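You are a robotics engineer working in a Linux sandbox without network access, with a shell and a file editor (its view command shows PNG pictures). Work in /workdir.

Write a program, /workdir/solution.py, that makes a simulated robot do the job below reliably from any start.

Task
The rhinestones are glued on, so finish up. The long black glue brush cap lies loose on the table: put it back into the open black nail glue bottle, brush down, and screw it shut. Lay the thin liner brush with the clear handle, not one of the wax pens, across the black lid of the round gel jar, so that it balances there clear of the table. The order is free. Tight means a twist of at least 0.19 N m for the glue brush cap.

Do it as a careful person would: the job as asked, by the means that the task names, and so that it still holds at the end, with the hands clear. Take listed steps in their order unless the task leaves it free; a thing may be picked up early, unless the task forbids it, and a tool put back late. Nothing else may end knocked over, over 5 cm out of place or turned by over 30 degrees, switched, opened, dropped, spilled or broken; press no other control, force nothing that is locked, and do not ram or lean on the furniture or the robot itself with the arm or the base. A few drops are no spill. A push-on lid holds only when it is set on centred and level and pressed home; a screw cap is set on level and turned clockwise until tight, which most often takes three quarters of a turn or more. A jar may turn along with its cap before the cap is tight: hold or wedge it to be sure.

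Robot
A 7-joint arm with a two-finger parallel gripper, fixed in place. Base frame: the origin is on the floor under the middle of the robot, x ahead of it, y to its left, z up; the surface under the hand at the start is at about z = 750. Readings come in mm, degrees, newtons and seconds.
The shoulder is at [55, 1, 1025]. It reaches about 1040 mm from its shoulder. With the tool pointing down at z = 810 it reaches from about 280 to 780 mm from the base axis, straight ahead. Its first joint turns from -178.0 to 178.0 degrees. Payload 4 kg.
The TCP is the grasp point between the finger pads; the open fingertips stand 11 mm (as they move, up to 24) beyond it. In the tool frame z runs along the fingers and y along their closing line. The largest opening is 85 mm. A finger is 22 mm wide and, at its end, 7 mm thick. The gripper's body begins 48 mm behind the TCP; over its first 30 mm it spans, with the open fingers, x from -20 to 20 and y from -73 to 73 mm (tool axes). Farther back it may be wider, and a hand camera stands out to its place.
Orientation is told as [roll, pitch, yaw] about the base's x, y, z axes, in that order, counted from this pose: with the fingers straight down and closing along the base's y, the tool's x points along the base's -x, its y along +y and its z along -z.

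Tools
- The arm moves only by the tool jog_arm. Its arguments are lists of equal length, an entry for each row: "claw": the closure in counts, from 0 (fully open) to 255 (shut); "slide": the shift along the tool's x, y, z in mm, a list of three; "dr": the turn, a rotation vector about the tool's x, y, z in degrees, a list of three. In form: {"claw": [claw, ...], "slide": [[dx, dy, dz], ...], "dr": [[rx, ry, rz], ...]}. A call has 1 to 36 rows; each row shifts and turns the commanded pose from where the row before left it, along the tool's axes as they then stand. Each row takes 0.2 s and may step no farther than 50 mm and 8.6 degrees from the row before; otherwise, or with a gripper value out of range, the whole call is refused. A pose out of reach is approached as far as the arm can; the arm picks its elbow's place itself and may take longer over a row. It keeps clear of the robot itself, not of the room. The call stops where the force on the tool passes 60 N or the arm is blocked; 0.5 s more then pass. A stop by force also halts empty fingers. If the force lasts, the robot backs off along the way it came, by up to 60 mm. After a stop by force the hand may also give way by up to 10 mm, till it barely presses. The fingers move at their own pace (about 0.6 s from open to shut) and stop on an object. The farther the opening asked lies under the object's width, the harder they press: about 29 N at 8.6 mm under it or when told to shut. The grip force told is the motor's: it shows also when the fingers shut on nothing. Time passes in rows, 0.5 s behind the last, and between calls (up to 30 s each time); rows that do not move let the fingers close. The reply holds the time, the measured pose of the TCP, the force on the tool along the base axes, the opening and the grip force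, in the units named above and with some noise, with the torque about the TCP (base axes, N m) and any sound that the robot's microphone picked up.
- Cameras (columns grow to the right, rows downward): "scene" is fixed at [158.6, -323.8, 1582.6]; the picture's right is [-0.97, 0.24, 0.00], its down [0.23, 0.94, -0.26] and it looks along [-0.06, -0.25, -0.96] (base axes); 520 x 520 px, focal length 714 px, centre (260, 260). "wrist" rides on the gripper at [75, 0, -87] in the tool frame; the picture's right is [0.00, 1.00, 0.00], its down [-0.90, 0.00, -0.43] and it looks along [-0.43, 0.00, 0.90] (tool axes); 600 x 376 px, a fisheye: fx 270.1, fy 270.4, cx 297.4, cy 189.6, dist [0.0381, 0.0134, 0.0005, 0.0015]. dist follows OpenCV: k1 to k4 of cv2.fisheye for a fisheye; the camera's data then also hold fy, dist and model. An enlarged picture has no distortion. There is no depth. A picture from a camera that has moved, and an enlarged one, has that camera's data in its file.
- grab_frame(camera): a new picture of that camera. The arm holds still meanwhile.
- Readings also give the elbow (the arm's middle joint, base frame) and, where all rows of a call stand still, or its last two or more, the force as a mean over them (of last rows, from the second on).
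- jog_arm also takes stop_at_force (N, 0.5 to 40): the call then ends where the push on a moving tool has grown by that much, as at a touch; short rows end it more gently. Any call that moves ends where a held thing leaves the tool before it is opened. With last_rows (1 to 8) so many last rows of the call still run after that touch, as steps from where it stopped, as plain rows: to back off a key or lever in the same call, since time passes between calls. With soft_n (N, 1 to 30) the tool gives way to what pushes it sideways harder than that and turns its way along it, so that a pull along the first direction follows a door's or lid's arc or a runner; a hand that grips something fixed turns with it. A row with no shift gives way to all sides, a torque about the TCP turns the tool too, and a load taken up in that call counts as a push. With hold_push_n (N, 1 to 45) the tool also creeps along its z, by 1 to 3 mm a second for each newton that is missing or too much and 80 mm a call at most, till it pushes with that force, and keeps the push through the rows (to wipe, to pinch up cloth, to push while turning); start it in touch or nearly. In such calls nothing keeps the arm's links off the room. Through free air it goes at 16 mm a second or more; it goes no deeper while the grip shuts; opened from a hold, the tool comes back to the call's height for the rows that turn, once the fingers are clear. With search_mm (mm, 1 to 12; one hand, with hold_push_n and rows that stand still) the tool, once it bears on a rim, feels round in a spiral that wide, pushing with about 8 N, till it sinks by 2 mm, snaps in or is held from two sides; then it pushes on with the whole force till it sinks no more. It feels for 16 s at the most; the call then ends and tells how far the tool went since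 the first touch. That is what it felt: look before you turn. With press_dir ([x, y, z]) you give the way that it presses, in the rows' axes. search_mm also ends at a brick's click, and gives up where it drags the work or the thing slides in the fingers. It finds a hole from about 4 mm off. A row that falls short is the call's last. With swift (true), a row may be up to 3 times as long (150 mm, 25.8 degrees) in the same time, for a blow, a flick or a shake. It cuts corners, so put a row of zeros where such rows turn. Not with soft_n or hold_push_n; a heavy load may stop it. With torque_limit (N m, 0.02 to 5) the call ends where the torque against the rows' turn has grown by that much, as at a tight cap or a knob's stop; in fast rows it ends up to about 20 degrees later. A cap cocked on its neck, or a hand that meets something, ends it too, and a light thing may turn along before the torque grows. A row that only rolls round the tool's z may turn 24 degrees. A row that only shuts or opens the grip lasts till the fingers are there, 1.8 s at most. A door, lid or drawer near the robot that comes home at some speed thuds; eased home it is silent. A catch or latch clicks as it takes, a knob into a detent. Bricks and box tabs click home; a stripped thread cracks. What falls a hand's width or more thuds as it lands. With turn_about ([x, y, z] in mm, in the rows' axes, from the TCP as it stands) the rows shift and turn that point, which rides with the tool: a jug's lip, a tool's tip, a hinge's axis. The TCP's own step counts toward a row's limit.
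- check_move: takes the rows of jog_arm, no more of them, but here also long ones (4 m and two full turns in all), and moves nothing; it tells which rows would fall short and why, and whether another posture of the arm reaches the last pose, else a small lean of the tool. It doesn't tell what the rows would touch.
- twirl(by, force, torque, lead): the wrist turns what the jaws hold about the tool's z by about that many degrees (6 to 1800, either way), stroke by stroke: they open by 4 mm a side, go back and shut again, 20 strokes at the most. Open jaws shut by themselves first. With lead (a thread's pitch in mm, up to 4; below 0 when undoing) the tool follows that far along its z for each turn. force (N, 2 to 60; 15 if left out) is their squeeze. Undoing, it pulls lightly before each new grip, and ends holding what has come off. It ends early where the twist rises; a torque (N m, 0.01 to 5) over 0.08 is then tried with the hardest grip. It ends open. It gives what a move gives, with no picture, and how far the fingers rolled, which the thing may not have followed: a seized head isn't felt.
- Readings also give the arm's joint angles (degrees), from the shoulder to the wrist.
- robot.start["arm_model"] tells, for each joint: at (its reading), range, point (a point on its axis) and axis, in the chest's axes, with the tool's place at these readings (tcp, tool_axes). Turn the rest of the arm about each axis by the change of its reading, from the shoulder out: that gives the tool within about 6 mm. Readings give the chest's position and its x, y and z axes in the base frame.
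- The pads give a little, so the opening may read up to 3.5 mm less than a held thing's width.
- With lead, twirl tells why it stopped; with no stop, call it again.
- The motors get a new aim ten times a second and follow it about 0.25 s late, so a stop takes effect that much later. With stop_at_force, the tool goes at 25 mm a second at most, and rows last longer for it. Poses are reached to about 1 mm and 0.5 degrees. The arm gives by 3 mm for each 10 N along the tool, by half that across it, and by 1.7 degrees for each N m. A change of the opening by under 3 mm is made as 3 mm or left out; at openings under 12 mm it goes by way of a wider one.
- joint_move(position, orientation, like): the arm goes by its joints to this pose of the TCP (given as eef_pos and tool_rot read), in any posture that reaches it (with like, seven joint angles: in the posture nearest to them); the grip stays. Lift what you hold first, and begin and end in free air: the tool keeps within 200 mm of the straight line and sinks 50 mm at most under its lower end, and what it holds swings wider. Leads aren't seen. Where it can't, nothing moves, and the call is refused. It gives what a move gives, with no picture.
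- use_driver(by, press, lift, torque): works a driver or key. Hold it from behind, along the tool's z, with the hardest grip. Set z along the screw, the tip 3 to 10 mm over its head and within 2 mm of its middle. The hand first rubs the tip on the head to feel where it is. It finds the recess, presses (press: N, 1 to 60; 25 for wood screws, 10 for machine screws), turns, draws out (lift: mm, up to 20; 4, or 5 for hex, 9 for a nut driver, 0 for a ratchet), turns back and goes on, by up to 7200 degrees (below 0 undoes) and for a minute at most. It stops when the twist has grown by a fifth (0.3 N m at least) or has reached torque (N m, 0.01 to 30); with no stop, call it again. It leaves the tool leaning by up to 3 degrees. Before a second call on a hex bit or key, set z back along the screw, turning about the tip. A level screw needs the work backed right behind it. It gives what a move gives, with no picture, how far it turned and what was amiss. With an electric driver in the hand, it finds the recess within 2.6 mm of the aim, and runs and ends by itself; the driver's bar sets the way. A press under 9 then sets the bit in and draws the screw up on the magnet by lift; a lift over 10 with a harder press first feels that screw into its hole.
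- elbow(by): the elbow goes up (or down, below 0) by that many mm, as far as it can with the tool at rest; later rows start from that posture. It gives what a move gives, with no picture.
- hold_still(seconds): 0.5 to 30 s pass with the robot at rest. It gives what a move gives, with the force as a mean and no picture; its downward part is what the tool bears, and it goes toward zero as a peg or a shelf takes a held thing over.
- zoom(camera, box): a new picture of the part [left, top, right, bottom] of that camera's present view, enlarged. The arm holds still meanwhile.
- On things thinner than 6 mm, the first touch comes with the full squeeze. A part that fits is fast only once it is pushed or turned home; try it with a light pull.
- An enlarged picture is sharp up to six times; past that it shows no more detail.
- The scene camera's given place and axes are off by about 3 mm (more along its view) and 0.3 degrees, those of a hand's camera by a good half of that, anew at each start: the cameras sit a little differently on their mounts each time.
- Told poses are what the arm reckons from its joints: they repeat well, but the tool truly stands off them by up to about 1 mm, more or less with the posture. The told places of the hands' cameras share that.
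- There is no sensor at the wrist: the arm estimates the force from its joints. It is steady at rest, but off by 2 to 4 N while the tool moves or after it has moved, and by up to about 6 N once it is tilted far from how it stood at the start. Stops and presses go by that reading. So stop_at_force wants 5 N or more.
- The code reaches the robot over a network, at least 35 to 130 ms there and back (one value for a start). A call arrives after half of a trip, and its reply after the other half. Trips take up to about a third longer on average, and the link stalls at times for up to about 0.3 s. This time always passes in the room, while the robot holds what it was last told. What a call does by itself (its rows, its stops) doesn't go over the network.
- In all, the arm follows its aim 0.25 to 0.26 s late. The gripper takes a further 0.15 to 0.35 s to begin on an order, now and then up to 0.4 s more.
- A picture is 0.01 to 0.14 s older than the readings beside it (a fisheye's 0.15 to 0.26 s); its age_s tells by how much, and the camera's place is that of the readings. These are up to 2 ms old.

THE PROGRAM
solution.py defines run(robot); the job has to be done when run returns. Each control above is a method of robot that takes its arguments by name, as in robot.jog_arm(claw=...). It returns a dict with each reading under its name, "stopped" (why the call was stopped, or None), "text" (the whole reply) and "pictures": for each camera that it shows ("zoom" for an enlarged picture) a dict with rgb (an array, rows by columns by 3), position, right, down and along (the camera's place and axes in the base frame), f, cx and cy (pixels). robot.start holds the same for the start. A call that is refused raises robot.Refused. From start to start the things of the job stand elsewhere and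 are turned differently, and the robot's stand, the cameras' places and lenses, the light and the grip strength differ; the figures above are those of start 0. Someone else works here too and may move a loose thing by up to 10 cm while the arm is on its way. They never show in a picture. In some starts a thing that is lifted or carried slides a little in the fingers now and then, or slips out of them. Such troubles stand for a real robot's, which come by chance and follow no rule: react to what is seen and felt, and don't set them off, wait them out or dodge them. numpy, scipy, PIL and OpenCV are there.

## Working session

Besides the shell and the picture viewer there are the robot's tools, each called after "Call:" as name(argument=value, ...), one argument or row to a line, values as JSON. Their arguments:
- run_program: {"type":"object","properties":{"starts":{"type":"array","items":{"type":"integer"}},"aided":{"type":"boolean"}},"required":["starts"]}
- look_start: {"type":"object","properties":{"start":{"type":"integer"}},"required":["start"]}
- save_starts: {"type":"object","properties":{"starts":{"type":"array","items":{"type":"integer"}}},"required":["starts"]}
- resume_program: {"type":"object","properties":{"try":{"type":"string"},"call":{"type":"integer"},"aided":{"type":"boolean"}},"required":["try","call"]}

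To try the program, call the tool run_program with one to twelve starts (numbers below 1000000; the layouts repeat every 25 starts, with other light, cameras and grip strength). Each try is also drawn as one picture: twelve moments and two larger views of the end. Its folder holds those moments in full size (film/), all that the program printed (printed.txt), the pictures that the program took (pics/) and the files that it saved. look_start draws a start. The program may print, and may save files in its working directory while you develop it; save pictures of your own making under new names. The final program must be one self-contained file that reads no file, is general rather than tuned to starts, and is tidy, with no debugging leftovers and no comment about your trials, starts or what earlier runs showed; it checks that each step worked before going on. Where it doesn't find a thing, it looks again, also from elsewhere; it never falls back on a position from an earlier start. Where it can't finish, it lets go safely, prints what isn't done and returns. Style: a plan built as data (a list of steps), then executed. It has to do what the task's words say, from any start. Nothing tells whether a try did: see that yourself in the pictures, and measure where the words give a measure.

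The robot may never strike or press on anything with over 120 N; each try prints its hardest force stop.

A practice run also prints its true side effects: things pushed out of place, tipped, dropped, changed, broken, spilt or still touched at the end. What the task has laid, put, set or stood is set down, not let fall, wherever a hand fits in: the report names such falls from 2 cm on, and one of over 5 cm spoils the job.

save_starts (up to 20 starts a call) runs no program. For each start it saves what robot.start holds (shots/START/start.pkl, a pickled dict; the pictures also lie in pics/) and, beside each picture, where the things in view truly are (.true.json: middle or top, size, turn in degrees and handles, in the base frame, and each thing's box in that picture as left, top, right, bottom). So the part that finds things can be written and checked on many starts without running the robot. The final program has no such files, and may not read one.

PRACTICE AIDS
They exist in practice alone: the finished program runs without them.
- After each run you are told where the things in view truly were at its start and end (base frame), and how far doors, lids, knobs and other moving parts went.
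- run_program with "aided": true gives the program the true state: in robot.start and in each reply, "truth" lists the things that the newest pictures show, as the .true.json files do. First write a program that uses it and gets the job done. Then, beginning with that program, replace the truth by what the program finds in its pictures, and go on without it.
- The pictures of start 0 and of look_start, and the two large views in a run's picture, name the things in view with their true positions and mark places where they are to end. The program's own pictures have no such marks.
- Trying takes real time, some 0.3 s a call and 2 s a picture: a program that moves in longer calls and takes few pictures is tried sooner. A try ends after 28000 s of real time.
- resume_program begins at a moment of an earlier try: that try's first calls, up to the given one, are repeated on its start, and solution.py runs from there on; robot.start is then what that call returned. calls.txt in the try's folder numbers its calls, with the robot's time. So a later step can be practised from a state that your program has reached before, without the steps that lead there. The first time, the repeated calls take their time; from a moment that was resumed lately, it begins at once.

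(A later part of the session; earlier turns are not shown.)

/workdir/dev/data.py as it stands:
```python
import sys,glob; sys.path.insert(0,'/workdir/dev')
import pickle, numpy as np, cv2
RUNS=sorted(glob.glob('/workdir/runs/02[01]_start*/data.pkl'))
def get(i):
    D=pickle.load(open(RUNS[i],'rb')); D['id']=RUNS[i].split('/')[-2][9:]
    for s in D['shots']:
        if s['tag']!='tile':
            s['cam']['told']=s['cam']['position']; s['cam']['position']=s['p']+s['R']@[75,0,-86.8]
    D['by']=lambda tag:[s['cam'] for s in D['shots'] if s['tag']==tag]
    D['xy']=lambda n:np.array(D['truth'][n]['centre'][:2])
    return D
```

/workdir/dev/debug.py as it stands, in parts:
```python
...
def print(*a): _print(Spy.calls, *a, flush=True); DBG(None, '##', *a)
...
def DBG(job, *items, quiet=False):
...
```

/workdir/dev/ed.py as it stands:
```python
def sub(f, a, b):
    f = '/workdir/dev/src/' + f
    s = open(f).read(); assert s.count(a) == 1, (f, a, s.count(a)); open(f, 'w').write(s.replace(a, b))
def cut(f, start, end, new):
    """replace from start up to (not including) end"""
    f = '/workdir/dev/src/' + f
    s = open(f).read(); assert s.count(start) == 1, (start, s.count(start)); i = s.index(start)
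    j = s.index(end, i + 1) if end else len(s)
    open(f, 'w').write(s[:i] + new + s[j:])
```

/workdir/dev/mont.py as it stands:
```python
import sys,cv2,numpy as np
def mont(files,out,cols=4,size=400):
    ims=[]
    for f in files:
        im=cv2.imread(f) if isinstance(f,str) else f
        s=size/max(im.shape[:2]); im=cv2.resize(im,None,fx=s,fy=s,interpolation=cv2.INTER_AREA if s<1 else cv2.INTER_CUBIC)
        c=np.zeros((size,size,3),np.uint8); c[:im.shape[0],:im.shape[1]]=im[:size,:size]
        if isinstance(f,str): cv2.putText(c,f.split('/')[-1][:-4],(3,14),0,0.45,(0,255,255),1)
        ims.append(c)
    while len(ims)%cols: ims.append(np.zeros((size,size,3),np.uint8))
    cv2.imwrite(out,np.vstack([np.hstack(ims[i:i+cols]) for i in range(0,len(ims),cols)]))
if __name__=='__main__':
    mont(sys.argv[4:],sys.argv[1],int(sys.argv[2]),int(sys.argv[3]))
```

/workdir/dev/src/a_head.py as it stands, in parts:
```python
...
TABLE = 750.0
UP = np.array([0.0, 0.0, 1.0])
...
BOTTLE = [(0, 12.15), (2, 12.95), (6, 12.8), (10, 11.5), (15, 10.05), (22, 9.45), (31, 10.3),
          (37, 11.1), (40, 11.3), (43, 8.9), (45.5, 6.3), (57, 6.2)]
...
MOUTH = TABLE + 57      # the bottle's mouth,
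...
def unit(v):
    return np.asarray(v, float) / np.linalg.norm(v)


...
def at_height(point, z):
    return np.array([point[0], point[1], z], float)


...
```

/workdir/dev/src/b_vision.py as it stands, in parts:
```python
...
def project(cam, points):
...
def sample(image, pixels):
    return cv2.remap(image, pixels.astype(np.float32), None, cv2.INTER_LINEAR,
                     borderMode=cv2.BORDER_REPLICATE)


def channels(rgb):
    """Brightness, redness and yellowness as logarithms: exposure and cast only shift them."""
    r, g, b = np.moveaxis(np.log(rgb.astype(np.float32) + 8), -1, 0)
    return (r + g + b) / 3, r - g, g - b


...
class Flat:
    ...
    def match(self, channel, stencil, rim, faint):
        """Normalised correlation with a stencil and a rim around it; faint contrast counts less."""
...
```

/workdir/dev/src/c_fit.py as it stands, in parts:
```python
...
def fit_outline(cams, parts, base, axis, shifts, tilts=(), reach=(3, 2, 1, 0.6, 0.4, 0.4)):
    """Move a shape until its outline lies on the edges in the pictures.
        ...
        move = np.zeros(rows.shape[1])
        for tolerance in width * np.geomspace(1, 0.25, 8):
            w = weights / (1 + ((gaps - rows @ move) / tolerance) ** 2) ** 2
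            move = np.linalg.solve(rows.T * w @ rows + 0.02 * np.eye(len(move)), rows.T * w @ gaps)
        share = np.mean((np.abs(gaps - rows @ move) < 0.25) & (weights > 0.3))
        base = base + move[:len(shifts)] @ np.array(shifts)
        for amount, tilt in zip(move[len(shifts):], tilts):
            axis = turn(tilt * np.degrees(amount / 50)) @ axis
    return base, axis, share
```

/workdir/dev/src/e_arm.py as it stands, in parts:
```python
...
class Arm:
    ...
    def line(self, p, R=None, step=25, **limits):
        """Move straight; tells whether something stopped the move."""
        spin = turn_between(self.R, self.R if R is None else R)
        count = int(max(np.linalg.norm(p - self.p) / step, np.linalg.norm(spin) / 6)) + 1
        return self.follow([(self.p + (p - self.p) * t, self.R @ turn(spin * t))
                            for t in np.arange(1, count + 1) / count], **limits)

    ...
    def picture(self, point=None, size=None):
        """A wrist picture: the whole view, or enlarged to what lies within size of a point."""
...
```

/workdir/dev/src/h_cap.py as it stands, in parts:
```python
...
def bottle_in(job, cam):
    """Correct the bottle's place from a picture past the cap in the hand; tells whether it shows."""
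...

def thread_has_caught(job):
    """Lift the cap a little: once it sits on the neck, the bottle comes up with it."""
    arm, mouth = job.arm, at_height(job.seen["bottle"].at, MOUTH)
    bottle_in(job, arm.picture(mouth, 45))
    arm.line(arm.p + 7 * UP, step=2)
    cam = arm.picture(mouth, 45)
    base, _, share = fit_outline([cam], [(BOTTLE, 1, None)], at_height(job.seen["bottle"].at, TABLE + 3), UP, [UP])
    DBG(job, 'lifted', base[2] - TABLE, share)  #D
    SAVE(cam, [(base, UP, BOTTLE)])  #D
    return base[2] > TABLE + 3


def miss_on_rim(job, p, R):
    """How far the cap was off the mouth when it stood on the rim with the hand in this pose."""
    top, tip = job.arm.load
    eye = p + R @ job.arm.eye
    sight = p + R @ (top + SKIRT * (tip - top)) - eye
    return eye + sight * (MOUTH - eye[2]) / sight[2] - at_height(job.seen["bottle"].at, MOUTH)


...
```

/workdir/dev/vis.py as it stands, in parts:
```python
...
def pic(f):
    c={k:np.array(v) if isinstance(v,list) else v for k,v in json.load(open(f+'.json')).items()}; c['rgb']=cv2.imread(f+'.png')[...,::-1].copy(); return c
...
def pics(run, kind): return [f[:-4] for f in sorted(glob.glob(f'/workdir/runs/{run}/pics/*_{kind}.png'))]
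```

Call:
run_program(
  starts=[75,76,77,78,79,80],
  aided=true,
)

```text
start 75: the program ran to its end; ended at 706 s after 398 calls; force stops 0; side effects: liner brush was dropped, not set down; picture: runs/037_start75/film.png
truly, at the start (base frame, mm): nail glue bottle middle [237.0, -559.0, 778.0], turned -118.0 degrees; liner brush middle [131.0, -574.0, 755.0], turned -67.0 degrees; gel jar lid middle [116.0, -646.0, 789.0], turned 0.0 degrees; direction slider middle [-140.0, -503.0, 825.0], slid to 0.0 (shut 0.0, open 14.0); speed dial middle [-191.0, -542.0, 826.0], turned to 0.0 degrees (shut 0.0, open 270.0); drill power switch middle [-132.0, -543.0, 822.0], turned to -13.0 degrees (shut -13.0, open 13.0); nail drill control box middle [-170.0, -525.0, 785.0], turned 0.0 degrees; primer brush cap middle [75.0, -533.0, 787.0], turned 8.0 degrees; cotton swab middle [71.0, -486.0, 752.0], turned 102.0 degrees; blue wax pen middle [56.0, -533.0, 756.0], turned 97.0 degrees; primer bottle middle [75.0, -533.0, 774.0], turned 8.0 degrees
truly, at the end (base frame, mm): nail glue bottle middle [235.0, -561.0, 778.0], turned -56.0 degrees; liner brush middle [119.0, -647.0, 800.0], turned -15.0 degrees; gel jar lid middle [116.0, -646.0, 789.0], turned 0.0 degrees; primer brush cap middle [75.0, -533.0, 787.0], turned 8.0 degrees; builder gel jar middle [116.0, -646.0, 770.0], turned 0.0 degrees; primer bottle middle [75.0, -533.0, 774.0], turned 8.0 degrees; glue brush cap middle [235.0, -561.0, 803.0], turned 47.0 degrees; blue wax pen middle [54.0, -533.0, 756.0], turned 96.0 degrees; cotton swab middle [71.0, -486.0, 752.0], turned 102.0 degrees; quilted arm rest middle [216.0, -792.0, 772.0]; drill power switch middle [-132.0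, -543.0, 822.0], turned to -13.0 degrees (shut -13.0, open 13.0); speed dial middle [-191.0, -542.0, 826.0], turned to 0.0 degrees (shut 0.0, open 270.0); nail drill control box middle [-170.0, -525.0, 785.0], turned 0.0 degrees; ninety second button middle [-140.0, -880.0, 850.0], slid to -0.0 (shut 0.0, open 2.0); gel curing lamp middle [-180.0, -825.0, 800.0], turned 0.0 degrees; pearl wax pen middle [349.0, -480.0, 755.0], turned -67.0 degrees
truly, parts that move: direction slider slides from 0 (shut) to 14 (open) mm: 0 at the start, 0 to 0 on the way, 0 at the end; speed dial turns from 0 (shut) to 270 (open) degrees: 0 at the start, 0 to 0 on the way, 0 at the end; drill power switch turns from -13 (shut) to 13 (open) degrees: -13 at the start, -13 to -13 on the way, -13 at the end; ninety second button slides from 0 (shut) to 2 (open) mm: -0 at the start, -0 to -0 on the way, -0 at the end; sixty second button slides from 0 (shut) to 2 (open) mm: -0 at the start, -0 to -0 on the way, -0 at the end; thirty second button slides from 0 (shut) to 2 (open) mm: -0 at the start, -0 to -0 on the way, -0 at the end; dust collector switch turns from -13 (shut) to 13 (open) degrees: -13 at the start, -13 to -13 on the way, -13 at the end; sanding band turns from 0 (shut) to 360 (open) degrees: -0 at the start, -0 to -0 on the way, -0 at the end
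41 DROP cap [267.0, -582.7, 910.8] [-23.2, 13.4, 73.7]
43 aim the cap: it slipped out of the fingers
79 find the cap: no cap in sight
106 find the cap's top: no sticker in sight
148 find the cap: no cap in sight
177 find the cap's top: no sticker in sight
351 DROP liner [124.1, -607.6, 903.2] [-0.2, 0.1, 142.3]
353 lay the liner: it slipped out of the fingers
398 Done.
398 cpu 119 calls 398

start 76: the program ran to its end; ended at 618 s after 375 calls; force stops 0; side effects: none; picture: runs/037_start76/film.png
truly, at the start (base frame, mm): nail glue bottle middle [431.0, -545.0, 778.0], turned -10.0 degrees; liner brush middle [463.0, -419.0, 755.0], turned -22.0 degrees; gel jar lid middle [503.0, -481.0, 789.0], turned 45.0 degrees; pearl wax pen middle [551.0, -199.0, 755.0], turned -22.0 degrees; nail drill handpiece middle [680.0, -48.0, 766.0], turned 45.0 degrees; handpiece cradle middle [682.0, -46.0, 761.0], turned 45.0 degrees; glue brush cap middle [564.0, -309.0, 759.0], turned 45.0 degrees; paper towel middle [763.0, -253.0, 751.0], its own corners [[839.0, -230.0, 750.0], [839.0, -230.0, 751.0], [791.0, -328.0, 751.0], [791.0, -328.0, 750.0]], 53% lying open; primer brush cap middle [394.0, -430.0, 787.0], turned 53.0 degrees; coiled cord middle [365.0, -279.0, 678.0]; cotton swab middle [827.0, -132.0, 752.0], turned 59.0 degrees; primer bottle middle [394.0, -430.0, 774.0], turned 53.0 degrees; cotton swab middle [359.0, -400.0, 752.0], turned 147.0 degrees; cherry brush cap middle [849.0, -21.0, 789.0], turned 31.0 degrees; cotton swab middle [847.0, -140.0, 752.0], turned 40.0 degrees; cotton swab middle [856.0, -156.0, 752.0], turned 53.0 degrees
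truly, at the end (base frame, mm): nail glue bottle middle [434.0, -568.0, 778.0], turned -5.0 degrees; liner brush middle [507.0, -478.0, 800.0], turned 38.0 degrees; gel jar lid middle [503.0, -481.0, 789.0], turned 45.0 degrees; glue brush cap middle [434.0, -568.0, 803.0], turned -66.0 degrees; builder gel jar middle [503.0, -481.0, 770.0], turned 45.0 degrees; primer brush cap middle [394.0, -430.0, 787.0], turned 53.0 degrees; primer bottle middle [394.0, -430.0, 774.0], turned 53.0 degrees; blue wax pen middle [381.0, -444.0, 756.0], turned 142.0 degrees; quilted arm rest middle [677.0, -514.0, 772.0]; cotton swab middle [359.0, -400.0, 752.0], turned 147.0 degrees; drill power switch middle [256.0, -584.0, 822.0], turned to -13.0 degrees (shut -13.0, open 13.0); direction slider middle [221.0, -561.0, 825.0], slid to 0.0 (shut 0.0, open 14.0); speed dial middle [212.0, -624.0, 826.0], turned to 0.0 degrees (shut 0.0, open 270.0); nail drill control box middle [216.0, -598.0, 785.0], turned 45.0 degrees; gel curing lamp middle [421.0, -817.0, 800.0], turned 45.0 degrees; coiled cord middle [365.0, -279.0, 678.0]
truly, parts that move: direction slider slides from 0 (shut) to 14 (open) mm: 0 at the start, 0 to 0 on the way, 0 at the end; drill power switch turns from -13 (shut) to 13 (open) degrees: -13 at the start, -13 to -13 on the way, -13 at the end; speed dial turns from 0 (shut) to 270 (open) degrees: 0 at the start, 0 to 0 on the way, 0 at the end; sanding band turns from 0 (shut) to 360 (open) degrees: -0 at the start, -0 to -0 on the way, -0 at the end
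45 DROP cap [552.7, -386.0, 906.9] [-22.1, 3.5, 118.8]
47 aim the cap: it slipped out of the fingers
166 screw the cap down: the cap's top is not where it should be
207 screw the cap down: the cap's top is not where it should be
324 DROP liner [458.5, -416.6, 804.8] [0.1, 0.1, 157.8]
326 take the liner: it slipped out of the fingers
375 Done.
375 cpu 52 calls 375

start 77: the program ran to its end; ended at 512 s after 303 calls; force stops 0; side effects: none; picture: runs/037_start77/film.png
truly, at the start (base frame, mm): nail glue bottle middle [4.0, -585.0, 778.0], turned 11.0 degrees; liner brush middle [79.0, -499.0, 755.0], turned 168.0 degrees; gel jar lid middle [16.0, -646.0, 789.0], turned 0.0 degrees; nail drill handpiece middle [447.0, -465.0, 766.0], turned 0.0 degrees; pearl wax pen middle [249.0, -480.0, 755.0], turned -67.0 degrees; handpiece cradle middle [450.0, -465.0, 761.0], turned 0.0 degrees; glue brush cap middle [180.0, -567.0, 759.0], turned 0.0 degrees
truly, at the end (base frame, mm): nail glue bottle middle [-1.0, -586.0, 778.0], turned 71.0 degrees; liner brush middle [12.0, -643.0, 800.0], turned 153.0 degrees; gel jar lid middle [16.0, -646.0, 789.0], turned 0.0 degrees; glue brush cap middle [-1.0, -586.0, 803.0], turned -155.0 degrees; primer brush cap middle [-25.0, -533.0, 787.0], turned 8.0 degrees; builder gel jar middle [16.0, -646.0, 770.0], turned 0.0 degrees; primer bottle middle [-25.0, -533.0, 774.0], turned 8.0 degrees; blue wax pen middle [-44.0, -533.0, 756.0], turned 97.0 degrees; cotton swab middle [-29.0, -486.0, 752.0], turned 102.0 degrees; drill power switch middle [-232.0, -543.0, 822.0], turned to -13.0 degrees (shut -13.0, open 13.0); quilted arm rest middle [116.0, -792.0, 772.0]; direction slider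 middle [-240.0, -503.0, 825.0], slid to 0.0 (shut 0.0, open 14.0); speed dial middle [-291.0, -542.0, 826.0], turned to 0.0 degrees (shut 0.0, open 270.0); nail drill control box middle [-270.0, -525.0, 785.0], turned 0.0 degrees; ninety second button middle [-240.0, -880.0, 850.0], slid to -0.0 (shut 0.0, open 2.0); gel curing lamp middle [-280.0, -825.0, 800.0], turned 0.0 degrees
truly, parts that move: direction slider slides from 0 (shut) to 14 (open) mm: 0 at the start, 0 to 0 on the way, 0 at the end; drill power switch turns from -13 (shut) to 13 (open) degrees: -13 at the start, -13 to -13 on the way, -13 at the end; speed dial turns from 0 (shut) to 270 (open) degrees: 0 at the start, 0 to 0 on the way, 0 at the end; sanding band turns from 0 (shut) to 360 (open) degrees: -0 at the start, -0 to -0 on the way, -0 at the end; ninety second button slides from 0 (shut) to 2 (open) mm: -0 at the start, -0 to -0 on the way, -0 at the end
41 DROP cap [125.4, -597.0, 910.4] [-25.8, 6.9, 64.5]
43 aim the cap: it slipped out of the fingers
75 make room: the cap is no longer where it was
250 DROP liner [82.9, -499.7, 805.0] [-0.1, 0.1, 168.3]
252 take the liner: it slipped out of the fingers
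303 Done.
303 cpu 61 calls 303

start 78: the program ran to its end; ended at 444 s after 263 calls; force stops 0; side effects: none; picture: runs/037_start78/film.png
truly, at the start (base frame, mm): nail glue bottle middle [198.0, -598.0, 778.0], turned 167.0 degrees; liner brush middle [81.0, -524.0, 755.0], turned -67.0 degrees; gel jar lid middle [66.0, -596.0, 789.0], turned 0.0 degrees; primer brush cap middle [25.0, -483.0, 787.0], turned 8.0 degrees; primer bottle middle [25.0, -483.0, 774.0], turned 8.0 degrees; cotton swab middle [21.0, -436.0, 752.0], turned 102.0 degrees; blue wax pen middle [6.0, -483.0, 756.0], turned 97.0 degrees; builder gel jar middle [66.0, -596.0, 770.0], turned 0.0 degrees; direction slider middle [-190.0, -453.0, 825.0], slid to 0.0 (shut 0.0, open 14.0); drill power switch middle [-182.0, -493.0, 822.0], turned to -13.0 degrees (shut -13.0, open 13.0); glue brush cap middle [230.0, -517.0, 759.0], turned 0.0 degrees; speed dial middle [-241.0, -492.0, 826.0], turned to 0.0 degrees (shut 0.0, open 270.0); coiled cord middle [111.0, -355.0, 678.0]; nail drill control box middle [-220.0, -475.0, 785.0], turned 0.0 degrees; pearl wax pen middle [299.0, -430.0, 755.0], turned -67.0 degrees; quilted arm rest middle [166.0, -742.0, 772.0]
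truly, at the end (base frame, mm): nail glue bottle middle [197.0, -602.0, 778.0], turned -132.0 degrees; liner brush middle [71.0, -596.0, 800.0], turned -7.0 degrees; gel jar lid middle [66.0, -596.0, 789.0], turned 0.0 degrees; primer brush cap middle [25.0, -483.0, 787.0], turned 8.0 degrees; builder gel jar middle [66.0, -596.0, 770.0], turned 0.0 degrees; glue brush cap middle [197.0, -602.0, 803.0], turned 75.0 degrees; primer bottle middle [25.0, -483.0, 774.0], turned 8.0 degrees; blue wax pen middle [6.0, -483.0, 756.0], turned 97.0 degrees; cotton swab middle [21.0, -436.0, 752.0], turned 102.0 degrees; quilted arm rest middle [166.0, -742.0, 772.0]; drill power switch middle [-182.0, -493.0, 822.0], turned to -13.0 degrees (shut -13.0, open 13.0); direction slider middle [-190.0, -453.0, 825.0], slid to 0.0 (shut 0.0, open 14.0); speed dial middle [-241.0, -492.0, 826.0], turned to 0.0 degrees (shut 0.0, open 270.0); nail drill control box middle [-220.0, -475.0, 785.0], turned 0.0 degrees; pearl wax pen middle [299.0, -430.0, 755.0], turned -67.0 degrees; coiled cord middle [111.0, -355.0, 678.0]
truly, parts that move: direction slider slides from 0 (shut) to 14 (open) mm: 0 at the start, 0 to 0 on the way, 0 at the end; drill power switch turns from -13 (shut) to 13 (open) degrees: -13 at the start, -13 to -13 on the way, -13 at the end; speed dial turns from 0 (shut) to 270 (open) degrees: 0 at the start, 0 to 0 on the way, 0 at the end; ninety second button slides from 0 (shut) to 2 (open) mm: -0 at the start, -0 to -0 on the way, -0 at the end; sixty second button slides from 0 (shut) to 2 (open) mm: -0 at the start, -0 to -0 on the way, -0 at the end; thirty second button slides from 0 (shut) to 2 (open) mm: -0 at the start, -0 to -0 on the way, -0 at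 the end; sanding band turns from 0 (shut) to 360 (open) degrees: -0 at the start, -0 to -0 on the way, -0 at the end; dust collector switch turns from -13 (shut) to 13 (open) degrees: -13 at the start, -13 to -13 on the way, -13 at the end
37 DROP cap [229.3, -553.6, 897.6] [-0.3, -5.2, 90.4]
39 take the cap: it slipped out of the fingers
215 DROP liner [78.5, -519.1, 898.2] [-0.2, -0.1, 112.9]
217 take the liner: it slipped out of the fingers
263 Done.
263 cpu 50 calls 263

start 79: the program ran to its end; ended at 459 s after 241 calls; force stops 0; side effects: liner brush was dropped, not set down; picture: runs/037_start79/film.png
truly, at the start (base frame, mm): nail glue bottle middle [327.0, -387.0, 778.0], turned -45.0 degrees; liner brush middle [463.0, -349.0, 755.0], turned -22.0 degrees; gel jar lid middle [503.0, -410.0, 789.0], turned 45.0 degrees; direction slider middle [221.0, -490.0, 825.0], slid to 0.0 (shut 0.0, open 14.0); speed dial middle [212.0, -554.0, 826.0], turned to 0.0 degrees (shut 0.0, open 270.0); drill power switch middle [256.0, -513.0, 822.0], turned to -13.0 degrees (shut -13.0, open 13.0); nail drill control box middle [216.0, -527.0, 785.0], turned 45.0 degrees; primer brush cap middle [394.0, -360.0, 787.0], turned 53.0 degrees; blue wax pen middle [381.0, -373.0, 756.0], turned 142.0 degrees; cotton swab middle [359.0, -329.0, 752.0], turned 147.0 degrees; primer bottle middle [394.0, -360.0, 774.0], turned 53.0 degrees; nail drill control box cord middle [10.0, -717.0, 761.0]; dust collector switch middle [223.0, -838.0, 827.0], turned to -13.0 degrees (shut -13.0, open 13.0); builder gel jar middle [503.0, -410.0, 770.0], turned 45.0 degrees
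truly, at the end (base frame, mm): nail glue bottle middle [331.0, -390.0, 778.0], turned 17.0 degrees; liner brush middle [507.0, -407.0, 800.0], turned 37.0 degrees; gel jar lid middle [503.0, -410.0, 789.0], turned 45.0 degrees; primer brush cap middle [394.0, -360.0, 787.0], turned 53.0 degrees; builder gel jar middle [503.0, -410.0, 770.0], turned 45.0 degrees; glue brush cap middle [331.0, -390.0, 803.0], turned 25.0 degrees; primer bottle middle [394.0, -360.0, 774.0], turned 53.0 degrees; blue wax pen middle [381.0, -373.0, 756.0], turned 142.0 degrees; cotton swab middle [359.0, -329.0, 752.0], turned 147.0 degrees; quilted arm rest middle [677.0, -443.0, 772.0]; drill power switch middle [256.0, -513.0, 822.0], turned to -13.0 degrees (shut -13.0, open 13.0); direction slider middle [221.0, -490.0, 825.0], slid to 0.0 (shut 0.0, open 14.0); speed dial middle [212.0, -554.0, 826.0], turned to 0.0 degrees (shut 0.0, open 270.0); nail drill control box middle [216.0, -527.0, 785.0], turned 45.0 degrees; pearl wax pen middle [551.0, -128.0, 755.0], turned -22.0 degrees; coiled cord middle [365.0, -208.0, 678.0]
truly, parts that move: direction slider slides from 0 (shut) to 14 (open) mm: 0 at the start, 0 to 0 on the way, 0 at the end; speed dial turns from 0 (shut) to 270 (open) degrees: 0 at the start, 0 to 0 on the way, 0 at the end; drill power switch turns from -13 (shut) to 13 (open) degrees: -13 at the start, -13 to -13 on the way, -13 at the end; dust collector switch turns from -13 (shut) to 13 (open) degrees: -13 at the start, -13 to -13 on the way, -13 at the end; sanding band turns from 0 (shut) to 360 (open) degrees: -0 at the start, -0 to -0 on the way, -0 at the end
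39 DROP cap [510.0, -304.1, 910.2] [26.0, 2.0, 96.2]
41 aim the cap: it slipped out of the fingers
201 DROP liner [502.5, -411.2, 897.5] [0.2, -0.2, -142.5]
203 lay the liner: it slipped out of the fingers
234 find the liner: no liner in sight
241 Done.
241 cpu 84 calls 241

start 80: the program ran to its end; ended at 453 s after 263 calls; force stops 0; side effects: none; picture: runs/037_start80/film.png
truly, at the start (base frame, mm): nail glue bottle middle [656.0, -327.0, 778.0], turned 91.0 degrees; liner brush middle [427.0, -471.0, 755.0], turned 164.0 degrees; gel jar lid middle [574.0, -410.0, 789.0], turned 45.0 degrees; primer brush cap middle [465.0, -360.0, 787.0], turned 53.0 degrees; cotton swab middle [429.0, -329.0, 752.0], turned 147.0 degrees; primer bottle middle [465.0, -360.0, 774.0], turned 53.0 degrees; pearl wax pen middle [622.0, -128.0, 755.0], turned -22.0 degrees; blue wax pen middle [451.0, -373.0, 756.0], turned 142.0 degrees; glue brush cap middle [635.0, -239.0, 759.0], turned 45.0 degrees; coiled cord middle [436.0, -208.0, 678.0]; builder gel jar middle [574.0, -410.0, 770.0], turned 45.0 degrees; direction slider middle [292.0, -490.0, 825.0], slid to 0.0 (shut 0.0, open 14.0); drill power switch middle [326.0, -513.0, 822.0], turned to -13.0 degrees (shut -13.0, open 13.0)
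truly, at the end (base frame, mm): nail glue bottle middle [655.0, -328.0, 778.0], turned 148.0 degrees; liner brush middle [569.0, -412.0, 800.0], turned -150.0 degrees; gel jar lid middle [574.0, -410.0, 789.0], turned 45.0 degrees; primer brush cap middle [465.0, -360.0, 787.0], turned 53.0 degrees; glue brush cap middle [655.0, -328.0, 803.0], turned -16.0 degrees; builder gel jar middle [574.0, -410.0, 770.0], turned 45.0 degrees; primer bottle middle [465.0, -360.0, 774.0], turned 53.0 degrees; blue wax pen middle [451.0, -373.0, 756.0], turned 142.0 degrees; cotton swab middle [429.0, -329.0, 752.0], turned 147.0 degrees; quilted arm rest middle [748.0, -443.0, 772.0]; drill power switch middle [326.0, -513.0, 822.0], turned to -13.0 degrees (shut -13.0, open 13.0); direction slider middle [292.0, -490.0, 825.0], slid to 0.0 (shut 0.0, open 14.0); speed dial middle [283.0, -554.0, 826.0], turned to 0.0 degrees (shut 0.0, open 270.0); nail drill control box middle [286.0, -527.0, 785.0], turned 45.0 degrees; pearl wax pen middle [622.0, -128.0, 755.0], turned -22.0 degrees; coiled cord middle [436.0, -208.0, 678.0]
truly, parts that move: direction slider slides from 0 (shut) to 14 (open) mm: 0 at the start, 0 to 0 on the way, 0 at the end; drill power switch turns from -13 (shut) to 13 (open) degrees: -13 at the start, -13 to -13 on the way, -13 at the end; speed dial turns from 0 (shut) to 270 (open) degrees: 0 at the start, 0 to 0 on the way, 0 at the end; ninety second button slides from 0 (shut) to 2 (open) mm: -0 at the start, -0 to -0 on the way, -0 at the end; sixty second button slides from 0 (shut) to 2 (open) mm: -0 at the start, -0 to -0 on the way, -0 at the end; thirty second button slides from 0 (shut) to 2 (open) mm: -0 at the start, -0 to -0 on the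 way, -0 at the end; dust collector switch turns from -13 (shut) to 13 (open) degrees: -13 at the start, -13 to -13 on the way, -13 at the end; sanding band turns from 0 (shut) to 360 (open) degrees: -0 at the start, -0 to -0 on the way, -0 at the end
42 DROP cap [657.2, -279.4, 906.6] [-6.1, 12.4, 136.8]
44 aim the cap: it slipped out of the fingers
212 DROP liner [433.3, -472.9, 805.7] [0.1, -0.1, 164.3]
214 take the liner: it slipped out of the fingers
263 Done.
263 cpu 48 calls 263
```

```bash
cd /workdir/runs; echo 75; awk '$1>40 && $1<260' 037_start75/log.txt | grep -v " -- " | cut -c1-140; echo 77; awk '$1>40 && $1<150' 037_start77/log.txt | grep -v " -- " | cut -c1-140
```

```text
75
 41 ## DROP cap [267.00 -582.70 910.80] [-23.20 13.40 73.70] 
 42    ! [heard: thud] None 
 43 ## aim the cap: it slipped out of the fingers 
 61   recognise bottle <[238.50 -559.30 780.00] 0.0 s0.92>  C[296, -433, 759]t90 B[237, -559]y-118t0
 64   recognise bottle <[238.50 -559.00 780.00] 0.0 s0.92>  C[296, -433, 759]t90 B[237, -559]y-118t0
 67   recognise bottle <[236.10 -559.60 780.00] 0.0 s0.91>  C[296, -433, 759]t90 B[237, -559]y-118t0
 67 bottle 238.18 -558.96 [-0.17 0.00 -0.01] 
 71   recognise cap [NO <[289.50 -447.30 759.00] 61.0 s0.56>]  C[296, -433, 759]t90 B[237, -559]y-118t0
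 74   recognise cap [NO <[37.70 -393.60 759.00] -176.5 s0.43>]  C[296, -433, 759]t90 B[237, -559]y-118t0
 78   recognise cap [NO <[-123.90 -528.00 759.00] 91.0 s0.54>]  B[237, -559]y-118t0 L[131, -574, 755]y-67t0
 79 ## find the cap: no cap in sight  B[237, -559]y-118t0 L[131, -574, 755]y-67t0
 96   recognise sticker [NO <[-189.60 -541.80 851.00] 0.0 s0.65>]  B[237, -559]y-118t0 L[131, -574, 755]y-67t0
 99   recognise sticker [NO <[-183.90 -511.10 851.00] 0.0 s0.40>]  B[237, -559]y-118t0 L[131, -574, 755]y-67t0
102   recognise sticker [NO <[-146.40 -510.60 851.00] 0.0 s0.45>]  B[237, -559]y-118t0 L[131, -574, 755]y-67t0
105   recognise sticker [NO <[-197.90 -510.00 851.00] 0.0 s0.50>]  B[237, -559]y-118t0 L[131, -574, 755]y-67t0
106 ## find the cap's top: no sticker in sight  B[237, -559]y-118t0 L[131, -574, 755]y-67t0
122   recognise bottle <[237.60 -559.30 780.00] 0.0 s0.91>  C[296, -433, 759]t90 B[237, -559]y-118t0
125   recognise bottle <[238.30 -559.00 780.00] 0.0 s0.92>  C[296, -433, 759]t90 B[237, -559]y-118t0
128   recognise bottle <[236.20 -559.70 780.00] 0.0 s0.89>  C[296, -433, 759]t90 B[237, -559]y-118t0
128 bottle 238.21 -558.97 [0.06 -0.00 -0.03] 
132   recognise cap [NO <[289.80 -446.40 759.00] 60.5 s0.52>]  C[296, -433, 759]t90 B[237, -559]y-118t0
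136   recognise cap [NO <[-197.20 -492.40 759.00] -0.5 s0.41>]  B[237, -559]y-118t0 L[131, -574, 755]y-67t0
139   recognise cap [NO <[-60.90 -406.50 759.00] -0.5 s0.41>]  C[296, -433, 759]t90 B[237, -559]y-118t0
143   recognise cap [NO <[-117.10 -524.30 759.00] 90.5 s0.49>]  B[237, -559]y-118t0 L[131, -574, 755]y-67t0
147   recognise cap [NO <[456.60 -462.20 759.00] 0.0 s0.45>]  C[296, -433, 759]t90 B[237, -559]y-118t0
148 ## find the cap: no cap in sight  C[296, -433, 759]t90 B[237, -559]y-118t0
166   recognise sticker [NO <[-175.60 -517.40 851.00] 0.0 s0.49>]  B[237, -559]y-118t0 L[131, -574, 755]y-67t0
169   recognise sticker [NO <[-135.60 -515.00 851.00] 0.0 s0.53>]  B[237, -559]y-118t0 L[131, -574, 755]y-67t0
172   recognise sticker [NO <[-11.10 -462.20 851.00] 0.0 s0.57>]  C[296, -433, 759]t90 B[237, -559]y-118t0
176   recognise sticker [NO <[-180.20 -518.30 851.00] 0.0 s0.49>]  B[237, -559]y-118t0 L[131, -574, 755]y-67t0
177 ## find the cap's top: no sticker in sight  B[237, -559]y-118t0 L[131, -574, 755]y-67t0
193   recognise bottle <[237.80 -559.10 780.00] 0.0 s0.91>  C[296, -433, 759]t90 B[237, -559]y-118t0
196   recognise bottle <[238.10 -559.10 780.00] 0.0 s0.92>  C[296, -433, 759]t90 B[237, -559]y-118t0
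199   recognise bottle <[236.10 -559.80 780.00] 0.0 s0.90>  C[296, -433, 759]t90 B[237, -559]y-118t0
199 bottle 238.19 -559.03 [0.14 -0.01 -0.34] 
202   recognise cap <[288.30 -448.30 759.00] 60.5 s0.61>  C[296, -433, 759]t90 B[237, -559]y-118t0
202 cap grip 13 15.00 2.75 
208   recognise cap <[288.60 -448.30 759.00] 61.0 s0.68>  C[296, -433, 759]t90 B[237, -559]y-118t0
210 touch 749.46 [0.30 0.00 0.00] 
212 grip 17.60 
222 hover [-43.00 45.00 4.00 126.00 -59.00 -68.00 7.00] 
223 held 0.82 1 [-1.13 -0.18 1.08] [-1.53 -0.56 -0.52] 17.60  C[238, -559, 895]t0 B[237, -559]y-118t0 rel95
225 held 0.83 1 [-0.05 0.08 0.08] [-0.08 0.13 -0.03] 17.60  C[237, -558, 861]t1 B[237, -559]y-118t0 rel95
225 bottle in view 0.64 [-0.40 0.05] 
227 peck [0.00 0.00] 3.14 [0.26 -1.40] 
228 bottle in view 0.60 [-0.00 -0.00]  C[237, -560, 815]t1 B[237, -559]y-118t0 rel95
230 lifted 0.57 0.57  C[237, -559, 821]t1 B[237, -559]y-118t0 rel95
232 held 0.82 1 [0.09 0.06 -0.03] [0.11 0.04 0.04] 17.60  C[237, -560, 845]t1 B[237, -559]y-118t0 rel95
232 miss [0.37 -0.66] 
234 peck [0 1] -0.83 [0.00 -0.29] 
235 bottle in view 0.65 [-0.08 -0.23]  C[238, -559, 810]t1 B[237, -559]y-118t1 rel95
237 lifted 5.46 0.68  C[237, -558, 817]t1 B[237, -559]y-118t1 rel95
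253 top [237.88 -558.91 857.83] 0.31  C[237, -559, 810]t0 B[237, -559]y-118t0 rel95
77
 41 ## DROP cap [125.40 -597.00 910.40] [-25.80 6.90 64.50] 
 42    ! [heard: thud] None 
 43 ## aim the cap: it slipped out of the fingers 
 60   recognise bottle <[3.46 -585.44 780.00] 0.0 s0.88>  C[181, -499, 759]t90 B[4, -585]y11t0
 63   recognise bottle <[3.46 -585.44 780.00] 0.0 s0.89>  C[181, -499, 759]t90 B[4, -585]y11t0
 66   recognise bottle <[2.06 -584.74 780.00] 0.0 s0.90>  C[181, -499, 759]t90 B[4, -585]y11t0
 66 bottle 3.61 -584.89 [0.14 -0.19 0.21] 
 69   recognise cap <[176.16 -515.54 759.00] 74.5 s0.78>  C[181, -499, 759]t90 B[4, -585]y11t0
 75   recognise cap <[177.56 -509.84 759.00] 74.0 s0.64>  C[181, -499, 759]t90 B[4, -585]y11t0
 75 ## make room: the cap is no longer where it was 
 94   recognise bottle <[3.56 -585.04 780.00] 0.0 s0.89>  C[181, -499, 759]t90 B[4, -585]y11t0
 97   recognise bottle <[3.86 -585.04 780.00] 0.0 s0.89>  C[181, -499, 759]t90 B[4, -585]y11t0
100   recognise bottle <[1.86 -584.64 780.00] 0.0 s0.89>  C[181, -499, 759]t90 B[4, -585]y11t0
100 bottle 3.63 -584.85 [-0.04 -0.16 -0.19] 
103   recognise cap <[176.16 -514.74 759.00] 74.0 s0.71>  C[181, -499, 759]t90 B[4, -585]y11t0
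103 cap grip 13 15.00 4.98 
110   recognise cap <[176.26 -516.34 759.00] 74.5 s0.72>  C[181, -499, 759]t90 B[4, -585]y11t0
112 touch 749.29 [0.10 -1.60 0.00] 
114 grip 17.90 
125 hover [-61.00 49.00 3.00 105.00 -91.00 -71.00 26.00] 
126 held 0.80 1 [-3.38 -0.02 1.63] [-3.87 -0.89 -0.28] 17.90  C[4, -585, 893]t1 B[4, -585]y11t0 rel124
129 held 0.86 1 [0.19 0.02 -0.02] [0.24 0.20 0.17] 17.90  C[4, -585, 863]t1 B[4, -585]y11t0 rel124
129 bottle in view 0.37 [0.05 -0.62] 
131 peck [0.00 0.00] -1.33 [-1.12 0.14] 
132 bottle in view 0.51 [-1.44 0.19]  C[3, -585, 810]t1 B[2, -585]y11t1 rel124
134 lifted 5.43 0.40  C[3, -585, 817]t1 B[3, -585]y11t1 rel124
```

```bash
cd /workdir/runs; awk '$1>44 && $1<300' 037_start76/log.txt | grep -v " -- " | cut -c1-140
```

```text
 45 ## DROP cap [552.70 -386.00 906.90] [-22.10 3.50 118.80] 
 46    ! [heard: thud, thud] None 
 47 ## aim the cap: it slipped out of the fingers 
 64   recognise bottle [NO <[388.39 -429.97 780.00] 0.0 s0.66>]  C[490, -246, 759]t90 B[431, -545]y-10t0
 68   recognise bottle <[430.79 -545.47 780.00] 0.0 s0.90>  C[490, -246, 759]t90 B[431, -545]y-10t0
 71   recognise bottle <[431.19 -545.07 780.00] 0.0 s0.88>  C[490, -246, 759]t90 B[431, -545]y-10t0
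 74   recognise bottle <[430.09 -545.47 780.00] 0.0 s0.91>  C[490, -246, 759]t90 B[431, -545]y-10t0
 74 bottle 430.70 -545.16 [-0.04 -0.18 -0.09] 
 79   recognise cap <[501.39 -259.37 759.00] 129.0 s0.81>  C[490, -246, 759]t90 B[431, -545]y-10t0
 79 cap grip 13 15.00 3.75 
 85   recognise cap <[502.79 -260.47 759.00] 129.0 s0.67>  C[490, -246, 759]t90 B[431, -545]y-10t0
 87 touch 749.34 [1.40 -1.10 0.00] 
 89 grip 18.00 
 99 hover [-73.00 46.00 -0.00 120.00 40.00 -64.00 -9.00] 
100 held 0.75 1 [-2.38 -0.46 1.78] [-2.91 -0.12 -0.27] 18.00  C[430, -545, 893]t0 B[431, -545]y-10t0 rel166
102 held 0.77 1 [-0.06 0.11 -0.22] [-0.07 0.11 -0.28] 18.00  C[430, -546, 862]t2 B[431, -545]y-10t0 rel167
102 bottle in view 0.64 [-0.26 0.78] 
104 peck [0.00 0.00] 2.34 [0.63 -0.84] 
105 bottle in view 0.55 [0.52 -0.24]  C[430, -545, 814]t2 B[431, -545]y-10t1 rel167
107 lifted -1.40 0.26  C[430, -545, 821]t1 B[431, -545]y-10t0 rel167
109 held 0.76 1 [-0.05 -0.04 0.33] [-0.02 0.12 0.46] 18.00  C[430, -545, 844]t1 B[431, -545]y-10t0 rel167
109 miss [-0.72 -0.08] 
111 peck [1 0] 2.78 [1.54 -1.43] 
112 bottle in view 0.49 [-0.47 0.15]  C[432, -546, 815]t2 B[431, -546]y-10t1 rel167
114 lifted 0.66 0.58  C[431, -545, 821]t2 B[431, -545]y-10t0 rel167
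116 held 0.77 1 [-0.10 -0.06 -0.05] [-0.13 -0.16 -0.16] 18.00  C[431, -545, 845]t2 B[431, -545]y-10t0 rel167
116 miss [1.10 -0.78] 
118 peck [0 1] 2.07 [0.22 -0.58] 
119 bottle in view 0.56 [0.10 -0.54]  C[430, -545, 814]t2 B[431, -546]y-10t1 rel167
121 lifted -1.25 0.44  C[430, -545, 821]t2 B[431, -545]y-10t0 rel167
123 held 0.75 1 [-0.57 0.05 0.60] [-0.64 0.06 0.28] 18.00  C[430, -544, 844]t2 B[431, -545]y-10t0 rel167
123 miss [-1.20 0.83] 
125 peck [1 1] 1.48 [1.20 -0.19] 
126 bottle in view 0.52 [0.18 0.13]  C[431, -545, 814]t2 B[431, -546]y-10t1 rel167
128 lifted -0.29 0.42  C[431, -545, 821]t2 B[431, -546]y-10t0 rel167
130 held 0.76 1 [-0.04 -0.17 -0.14] [-0.00 -0.29 -0.01] 18.00  C[431, -545, 844]t2 B[431, -546]y-10t0 rel167
130 miss [-0.32 0.96] 
132 peck [2 0] 2.11 [2.42 -0.04] 
133 bottle in view 0.62 [-0.44 0.70]  C[432, -545, 815]t2 B[431, -546]y-10t0 rel167
135 lifted 3.29 0.26  C[432, -546, 821]t2 B[431, -546]y-10t0 rel167
152 top [444.69 -548.93 860.69] 0.26  C[435, -547, 814]t12 B[431, -546]y-10t0 rel164
166 top [439.54 -546.66 873.39] 2.05  C[440, -552, 814]t12 B[443, -550]y-18t0 rel307
166 ## screw the cap down: the cap's top is not where it should be 
176 top [432.07 -557.61 860.41] 0.01  C[440, -552, 814]t12 B[443, -550]y-18t0 rel307
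193 top [423.23 -565.61 859.09] 0.54  C[416, -569, 814]t12 B[412, -570]y148t0 rel314
207 top [433.97 -562.62 859.22] 3.88  C[435, -562, 811]t4 B[436, -563]y-46t4 rel268
207 ## screw the cap down: the cap's top is not where it should be 
217 top [436.90 -565.10 858.11] 0.22  C[437, -565, 810]t0 B[437, -565]y-46t0 rel269
229 top [437.38 -565.88 855.58] 0.39  C[438, -565, 808]t0 B[438, -565]y-49t0 rel32
243 top [436.08 -565.86 853.47] 0.53  C[437, -565, 805]t0 B[437, -565]y-51t0 rel154
255 top [434.33 -566.16 851.53] 0.39  C[435, -566, 803]t0 B[435, -566]y-90t0 rel314
268 top [433.35 -568.97 851.42] 0.53  C[434, -569, 803]t0 B[434, -569]y30t0 rel314
279 pressed -1.00 38.10 [0.45 -0.43 22.18] 680.47 
284    ! [] stopped in row 2: the torque grew by the amount asked; the c 
284 tight True 1.10 38.20 [-0.45 -0.93 22.88] 
295 top [434.45 -568.45 851.31] 0.32  C[434, -568, 803]t0 B[434, -568]y-5t0 rel299
```

```bash
cd /workdir/dev; sed -n 50,58p ../runs/037_start76/calls.txt | cut -c1-160; cat > t33.py <<'EOF'
from vis import *
import re
def zoomfile(run,call):
    lines=[l for l in open(f'/workdir/runs/{run}/calls.txt') if re.match(r'\s*\d+',l)]
    k=sum('zoom' in l for l in lines[:call])
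    return pics(run,'zoom')[k-1]
def lift(before,after,base):
    """how far the bottle rose"""
    side=unit(np.cross(base-before['position'],UP))
    across,heights=np.meshgrid(np.arange(-16,16.1,0.3),np.arange(-14,30,0.3))
    points=base+across[...,None]*side+heights[...,None]*UP
    def face(cam,h):
        g=sample(cv2.GaussianBlur(channels(cam['rgb'])[0],(0,0),1.5),project(cam,points+h*UP))
        return np.gradient(g,axis=0)
    a=face(before,0); hs=np.arange(-3,10.1,0.5)
    sc=[np.corrcoef(a.ravel(),face(after,h).ravel())[0,1] for h in hs]
    return hs[np.argmax(sc)],max(sc),max(s for s,h in zip(sc,hs) if abs(h-hs[np.argmax(sc)])>3)
if __name__=='__main__':
  for d in sorted(glob.glob('/workdir/runs/03[3-7]_start*')):
    run=d.split('/')[-1]; L=open(d+'/log.txt').read().split('\n'); out=[]
    for l in L:
        m=re.match(r'\s*(\d+) bottle (\S+) (\S+) \[',l)
        if m: B=np.array([float(m[2]),float(m[3]),TABLE])
        m=re.match(r'\s*(\d+) lifted (\S+) (\S+)',l)
        if m:
            c=int(m[1]); a,b=pic(zoomfile(run,c-2)),pic(zoomfile(run,c))
            base=fit_outline([a],[(BOTTLE,1,None)],B,UP,np.eye(3)[:2])[0]
            h,s,s2=lift(a,b,base)
            out.append(f"{float(m[2]):.1f}({m[3]})->{h:.1f}({s:.2f}/{s2:.2f})")
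    print(run[4:],' '.join(out[:6]))
EOF
python3 t33.py
```

```text
50 90.5 s jog_arm
51 92.3 s joint_move
52 93.9 s joint_move
53 94.7 s jog_arm
54 94.8 s grab_frame
55 96.8 s joint_move
56 98.5 s joint_move
57 99.5 s jog_arm
58 99.6 s grab_frame
start18 1.1(0.59)->-1.0(0.86/0.07) 0.3(0.68)->-1.0(0.83/0.07) 8.0(0.22)->6.5(0.74/0.18)
start19 6.3(0.50)->5.0(0.79/0.18)
start21 5.5(0.57)->6.0(0.92/0.02)
start4 -0.8(0.47)->-1.5(0.92/0.17) 6.3(0.49)->6.0(0.92/0.16)
start5 0.1(0.46)->-1.0(0.72/0.17) 6.0(0.32)->6.0(0.63/0.10)
start60 6.6(0.44)->7.0(0.88/0.13)
start61 3.5(0.34)->5.5(0.69/0.08)
start62 -0.3(0.54)->-1.0(0.83/0.00) 6.1(0.60)->6.0(0.92/0.02)
start63 -2.3(0.54)->-2.0(0.75/0.05) 6.2(0.60)->6.0(0.80/0.19)
start65 8.9(0.21)->7.5(0.58/0.04)
start66 5.7(0.60)->5.5(0.92/0.04)
start67 0.1(0.58)->-0.5(0.68/0.38) 6.0(0.50)->6.0(0.94/0.10)
start70 -0.6(0.47)->-2.0(0.69/0.09) 6.7(0.60)->6.5(0.94/0.06)
start72 7.7(0.25)->6.0(0.77/0.02)
start73 6.4(0.49)->7.0(0.83/0.10)
start74 5.1(0.62)->6.0(0.90/0.08)
start100 -0.1(0.38)->-1.0(0.87/0.05) 6.6(0.13)->7.0(0.59/0.10)
start101 8.4(0.49)->7.5(0.82/0.09)
start102 0.6(0.61)->-1.0(0.88/0.19) -0.2(0.61)->-1.0(0.83/0.14) 0.5(0.63)->0.0(0.89/0.19) 6.3(0.66)->5.5(0.92/0.07)
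start103 0.3(0.56)->-2.5(0.81/0.00) 6.2(0.26)->6.0(0.77/0.01)
start104 -0.8(0.70)->-1.0(0.80/0.18) -0.5(0.70)->-1.5(0.84/0.15) 0.3(0.58)->-1.5(0.85/0.17) 0.9(0.53)->-1.0(0.82/0.17) -0.6(0.72)->-1.0(0.85/0.14) -0.0(0.68)->-1.0(0.86/0.11)
start105 6.9(0.60)->7.0(0.87/0.15)
start106 3.5(0.27)->5.5(0.73/0.12)
start107 6.2(0.56)->6.0(0.76/0.13)
start108 -0.7(0.27)->-2.5(0.78/0.17) 4.2(0.41)->4.0(0.87/0.01)
start109 -0.6(0.61)->-0.5(0.90/0.12) 6.2(0.59)->7.0(0.87/0.01)
start110 6.9(0.54)->6.0(0.81/0.12)
start111 6.1(0.65)->6.0(0.96/0.08)
start104 6.1(0.66)->6.0(0.88/0.14)
start75 0.6(0.57)->-1.0(0.82/0.07) 5.5(0.68)->6.0(0.92/0.04)
start76 -1.4(0.26)->-3.0(0.58/0.22) 0.7(0.58)->-2.0(0.63/0.10) -1.2(0.44)->-2.0(0.67/0.15) -0.3(0.42)->-1.5(0.70/0.11) 3.3(0.26)->-0.5(0.83/0.07)
start77 5.4(0.40)->6.0(0.94/0.08)
start78 7.1(0.26)->7.5(0.94/-0.04)
start79 6.6(0.68)->6.5(0.89/0.09)
start80 4.9(0.49)->4.5(0.84/0.02)
```

```bash
cd /workdir/dev; python3 - <<'EOF'
from ed import *
cut('h_cap.py', 'def thread_has_caught(job):', 'def miss_on_rim(', '''def thread_has_caught(job):
    """Lift the cap a little: once it sits on the neck, the bottle comes up with it."""
    arm, mouth = job.arm, at_height(job.seen["bottle"].at, MOUTH)
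    before = arm.picture(mouth, 45)
    bottle_in(job, before)
    arm.line(arm.p + 7 * UP, step=2)
    after = arm.picture(mouth, 45)
    DBG(job, 'lifted', rise_between(before, after, at_height(job.seen["bottle"].at, TABLE)))  #D
    return rise_between(before, after, at_height(job.seen["bottle"].at, TABLE)) > 2


''')
sub('c_fit.py', '''    return base, axis, share
''', '''    return base, axis, share


def rise_between(before, after, base):
    """How far a small thing that stood at base has risen from one picture to the next."""
    side = unit(np.cross(base - before["position"], UP))
    across, heights = np.meshgrid(np.arange(-16, 16.1, 0.3), np.arange(-14, 30, 0.3))
    face = base + across[..., None] * side + heights[..., None] * UP

    def edges(cam, rises):
        light = cv2.GaussianBlur(channels(cam["rgb"])[0], (0, 0), 1.5)
        return [np.gradient(sample(light, project(cam, face + rise * UP)), axis=0).ravel()
                for rise in rises]

    rises = np.arange(-4, 10, 0.5)
    return rises[np.corrcoef(edges(before, [0]) + edges(after, rises))[0, 1:].argmax()]
''')
EOF
cat > t34.py <<'EOF'
from t33 import *
fs=[zoomfile('037_start75',c)+'.png' for c in (71,132,202,78)]+[zoomfile('037_start77',c)+'.png' for c in (69,75,103,110)]
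mont(fs,'m.png',4,330)
EOF
python3 t34.py
```

```text
(no output)
```

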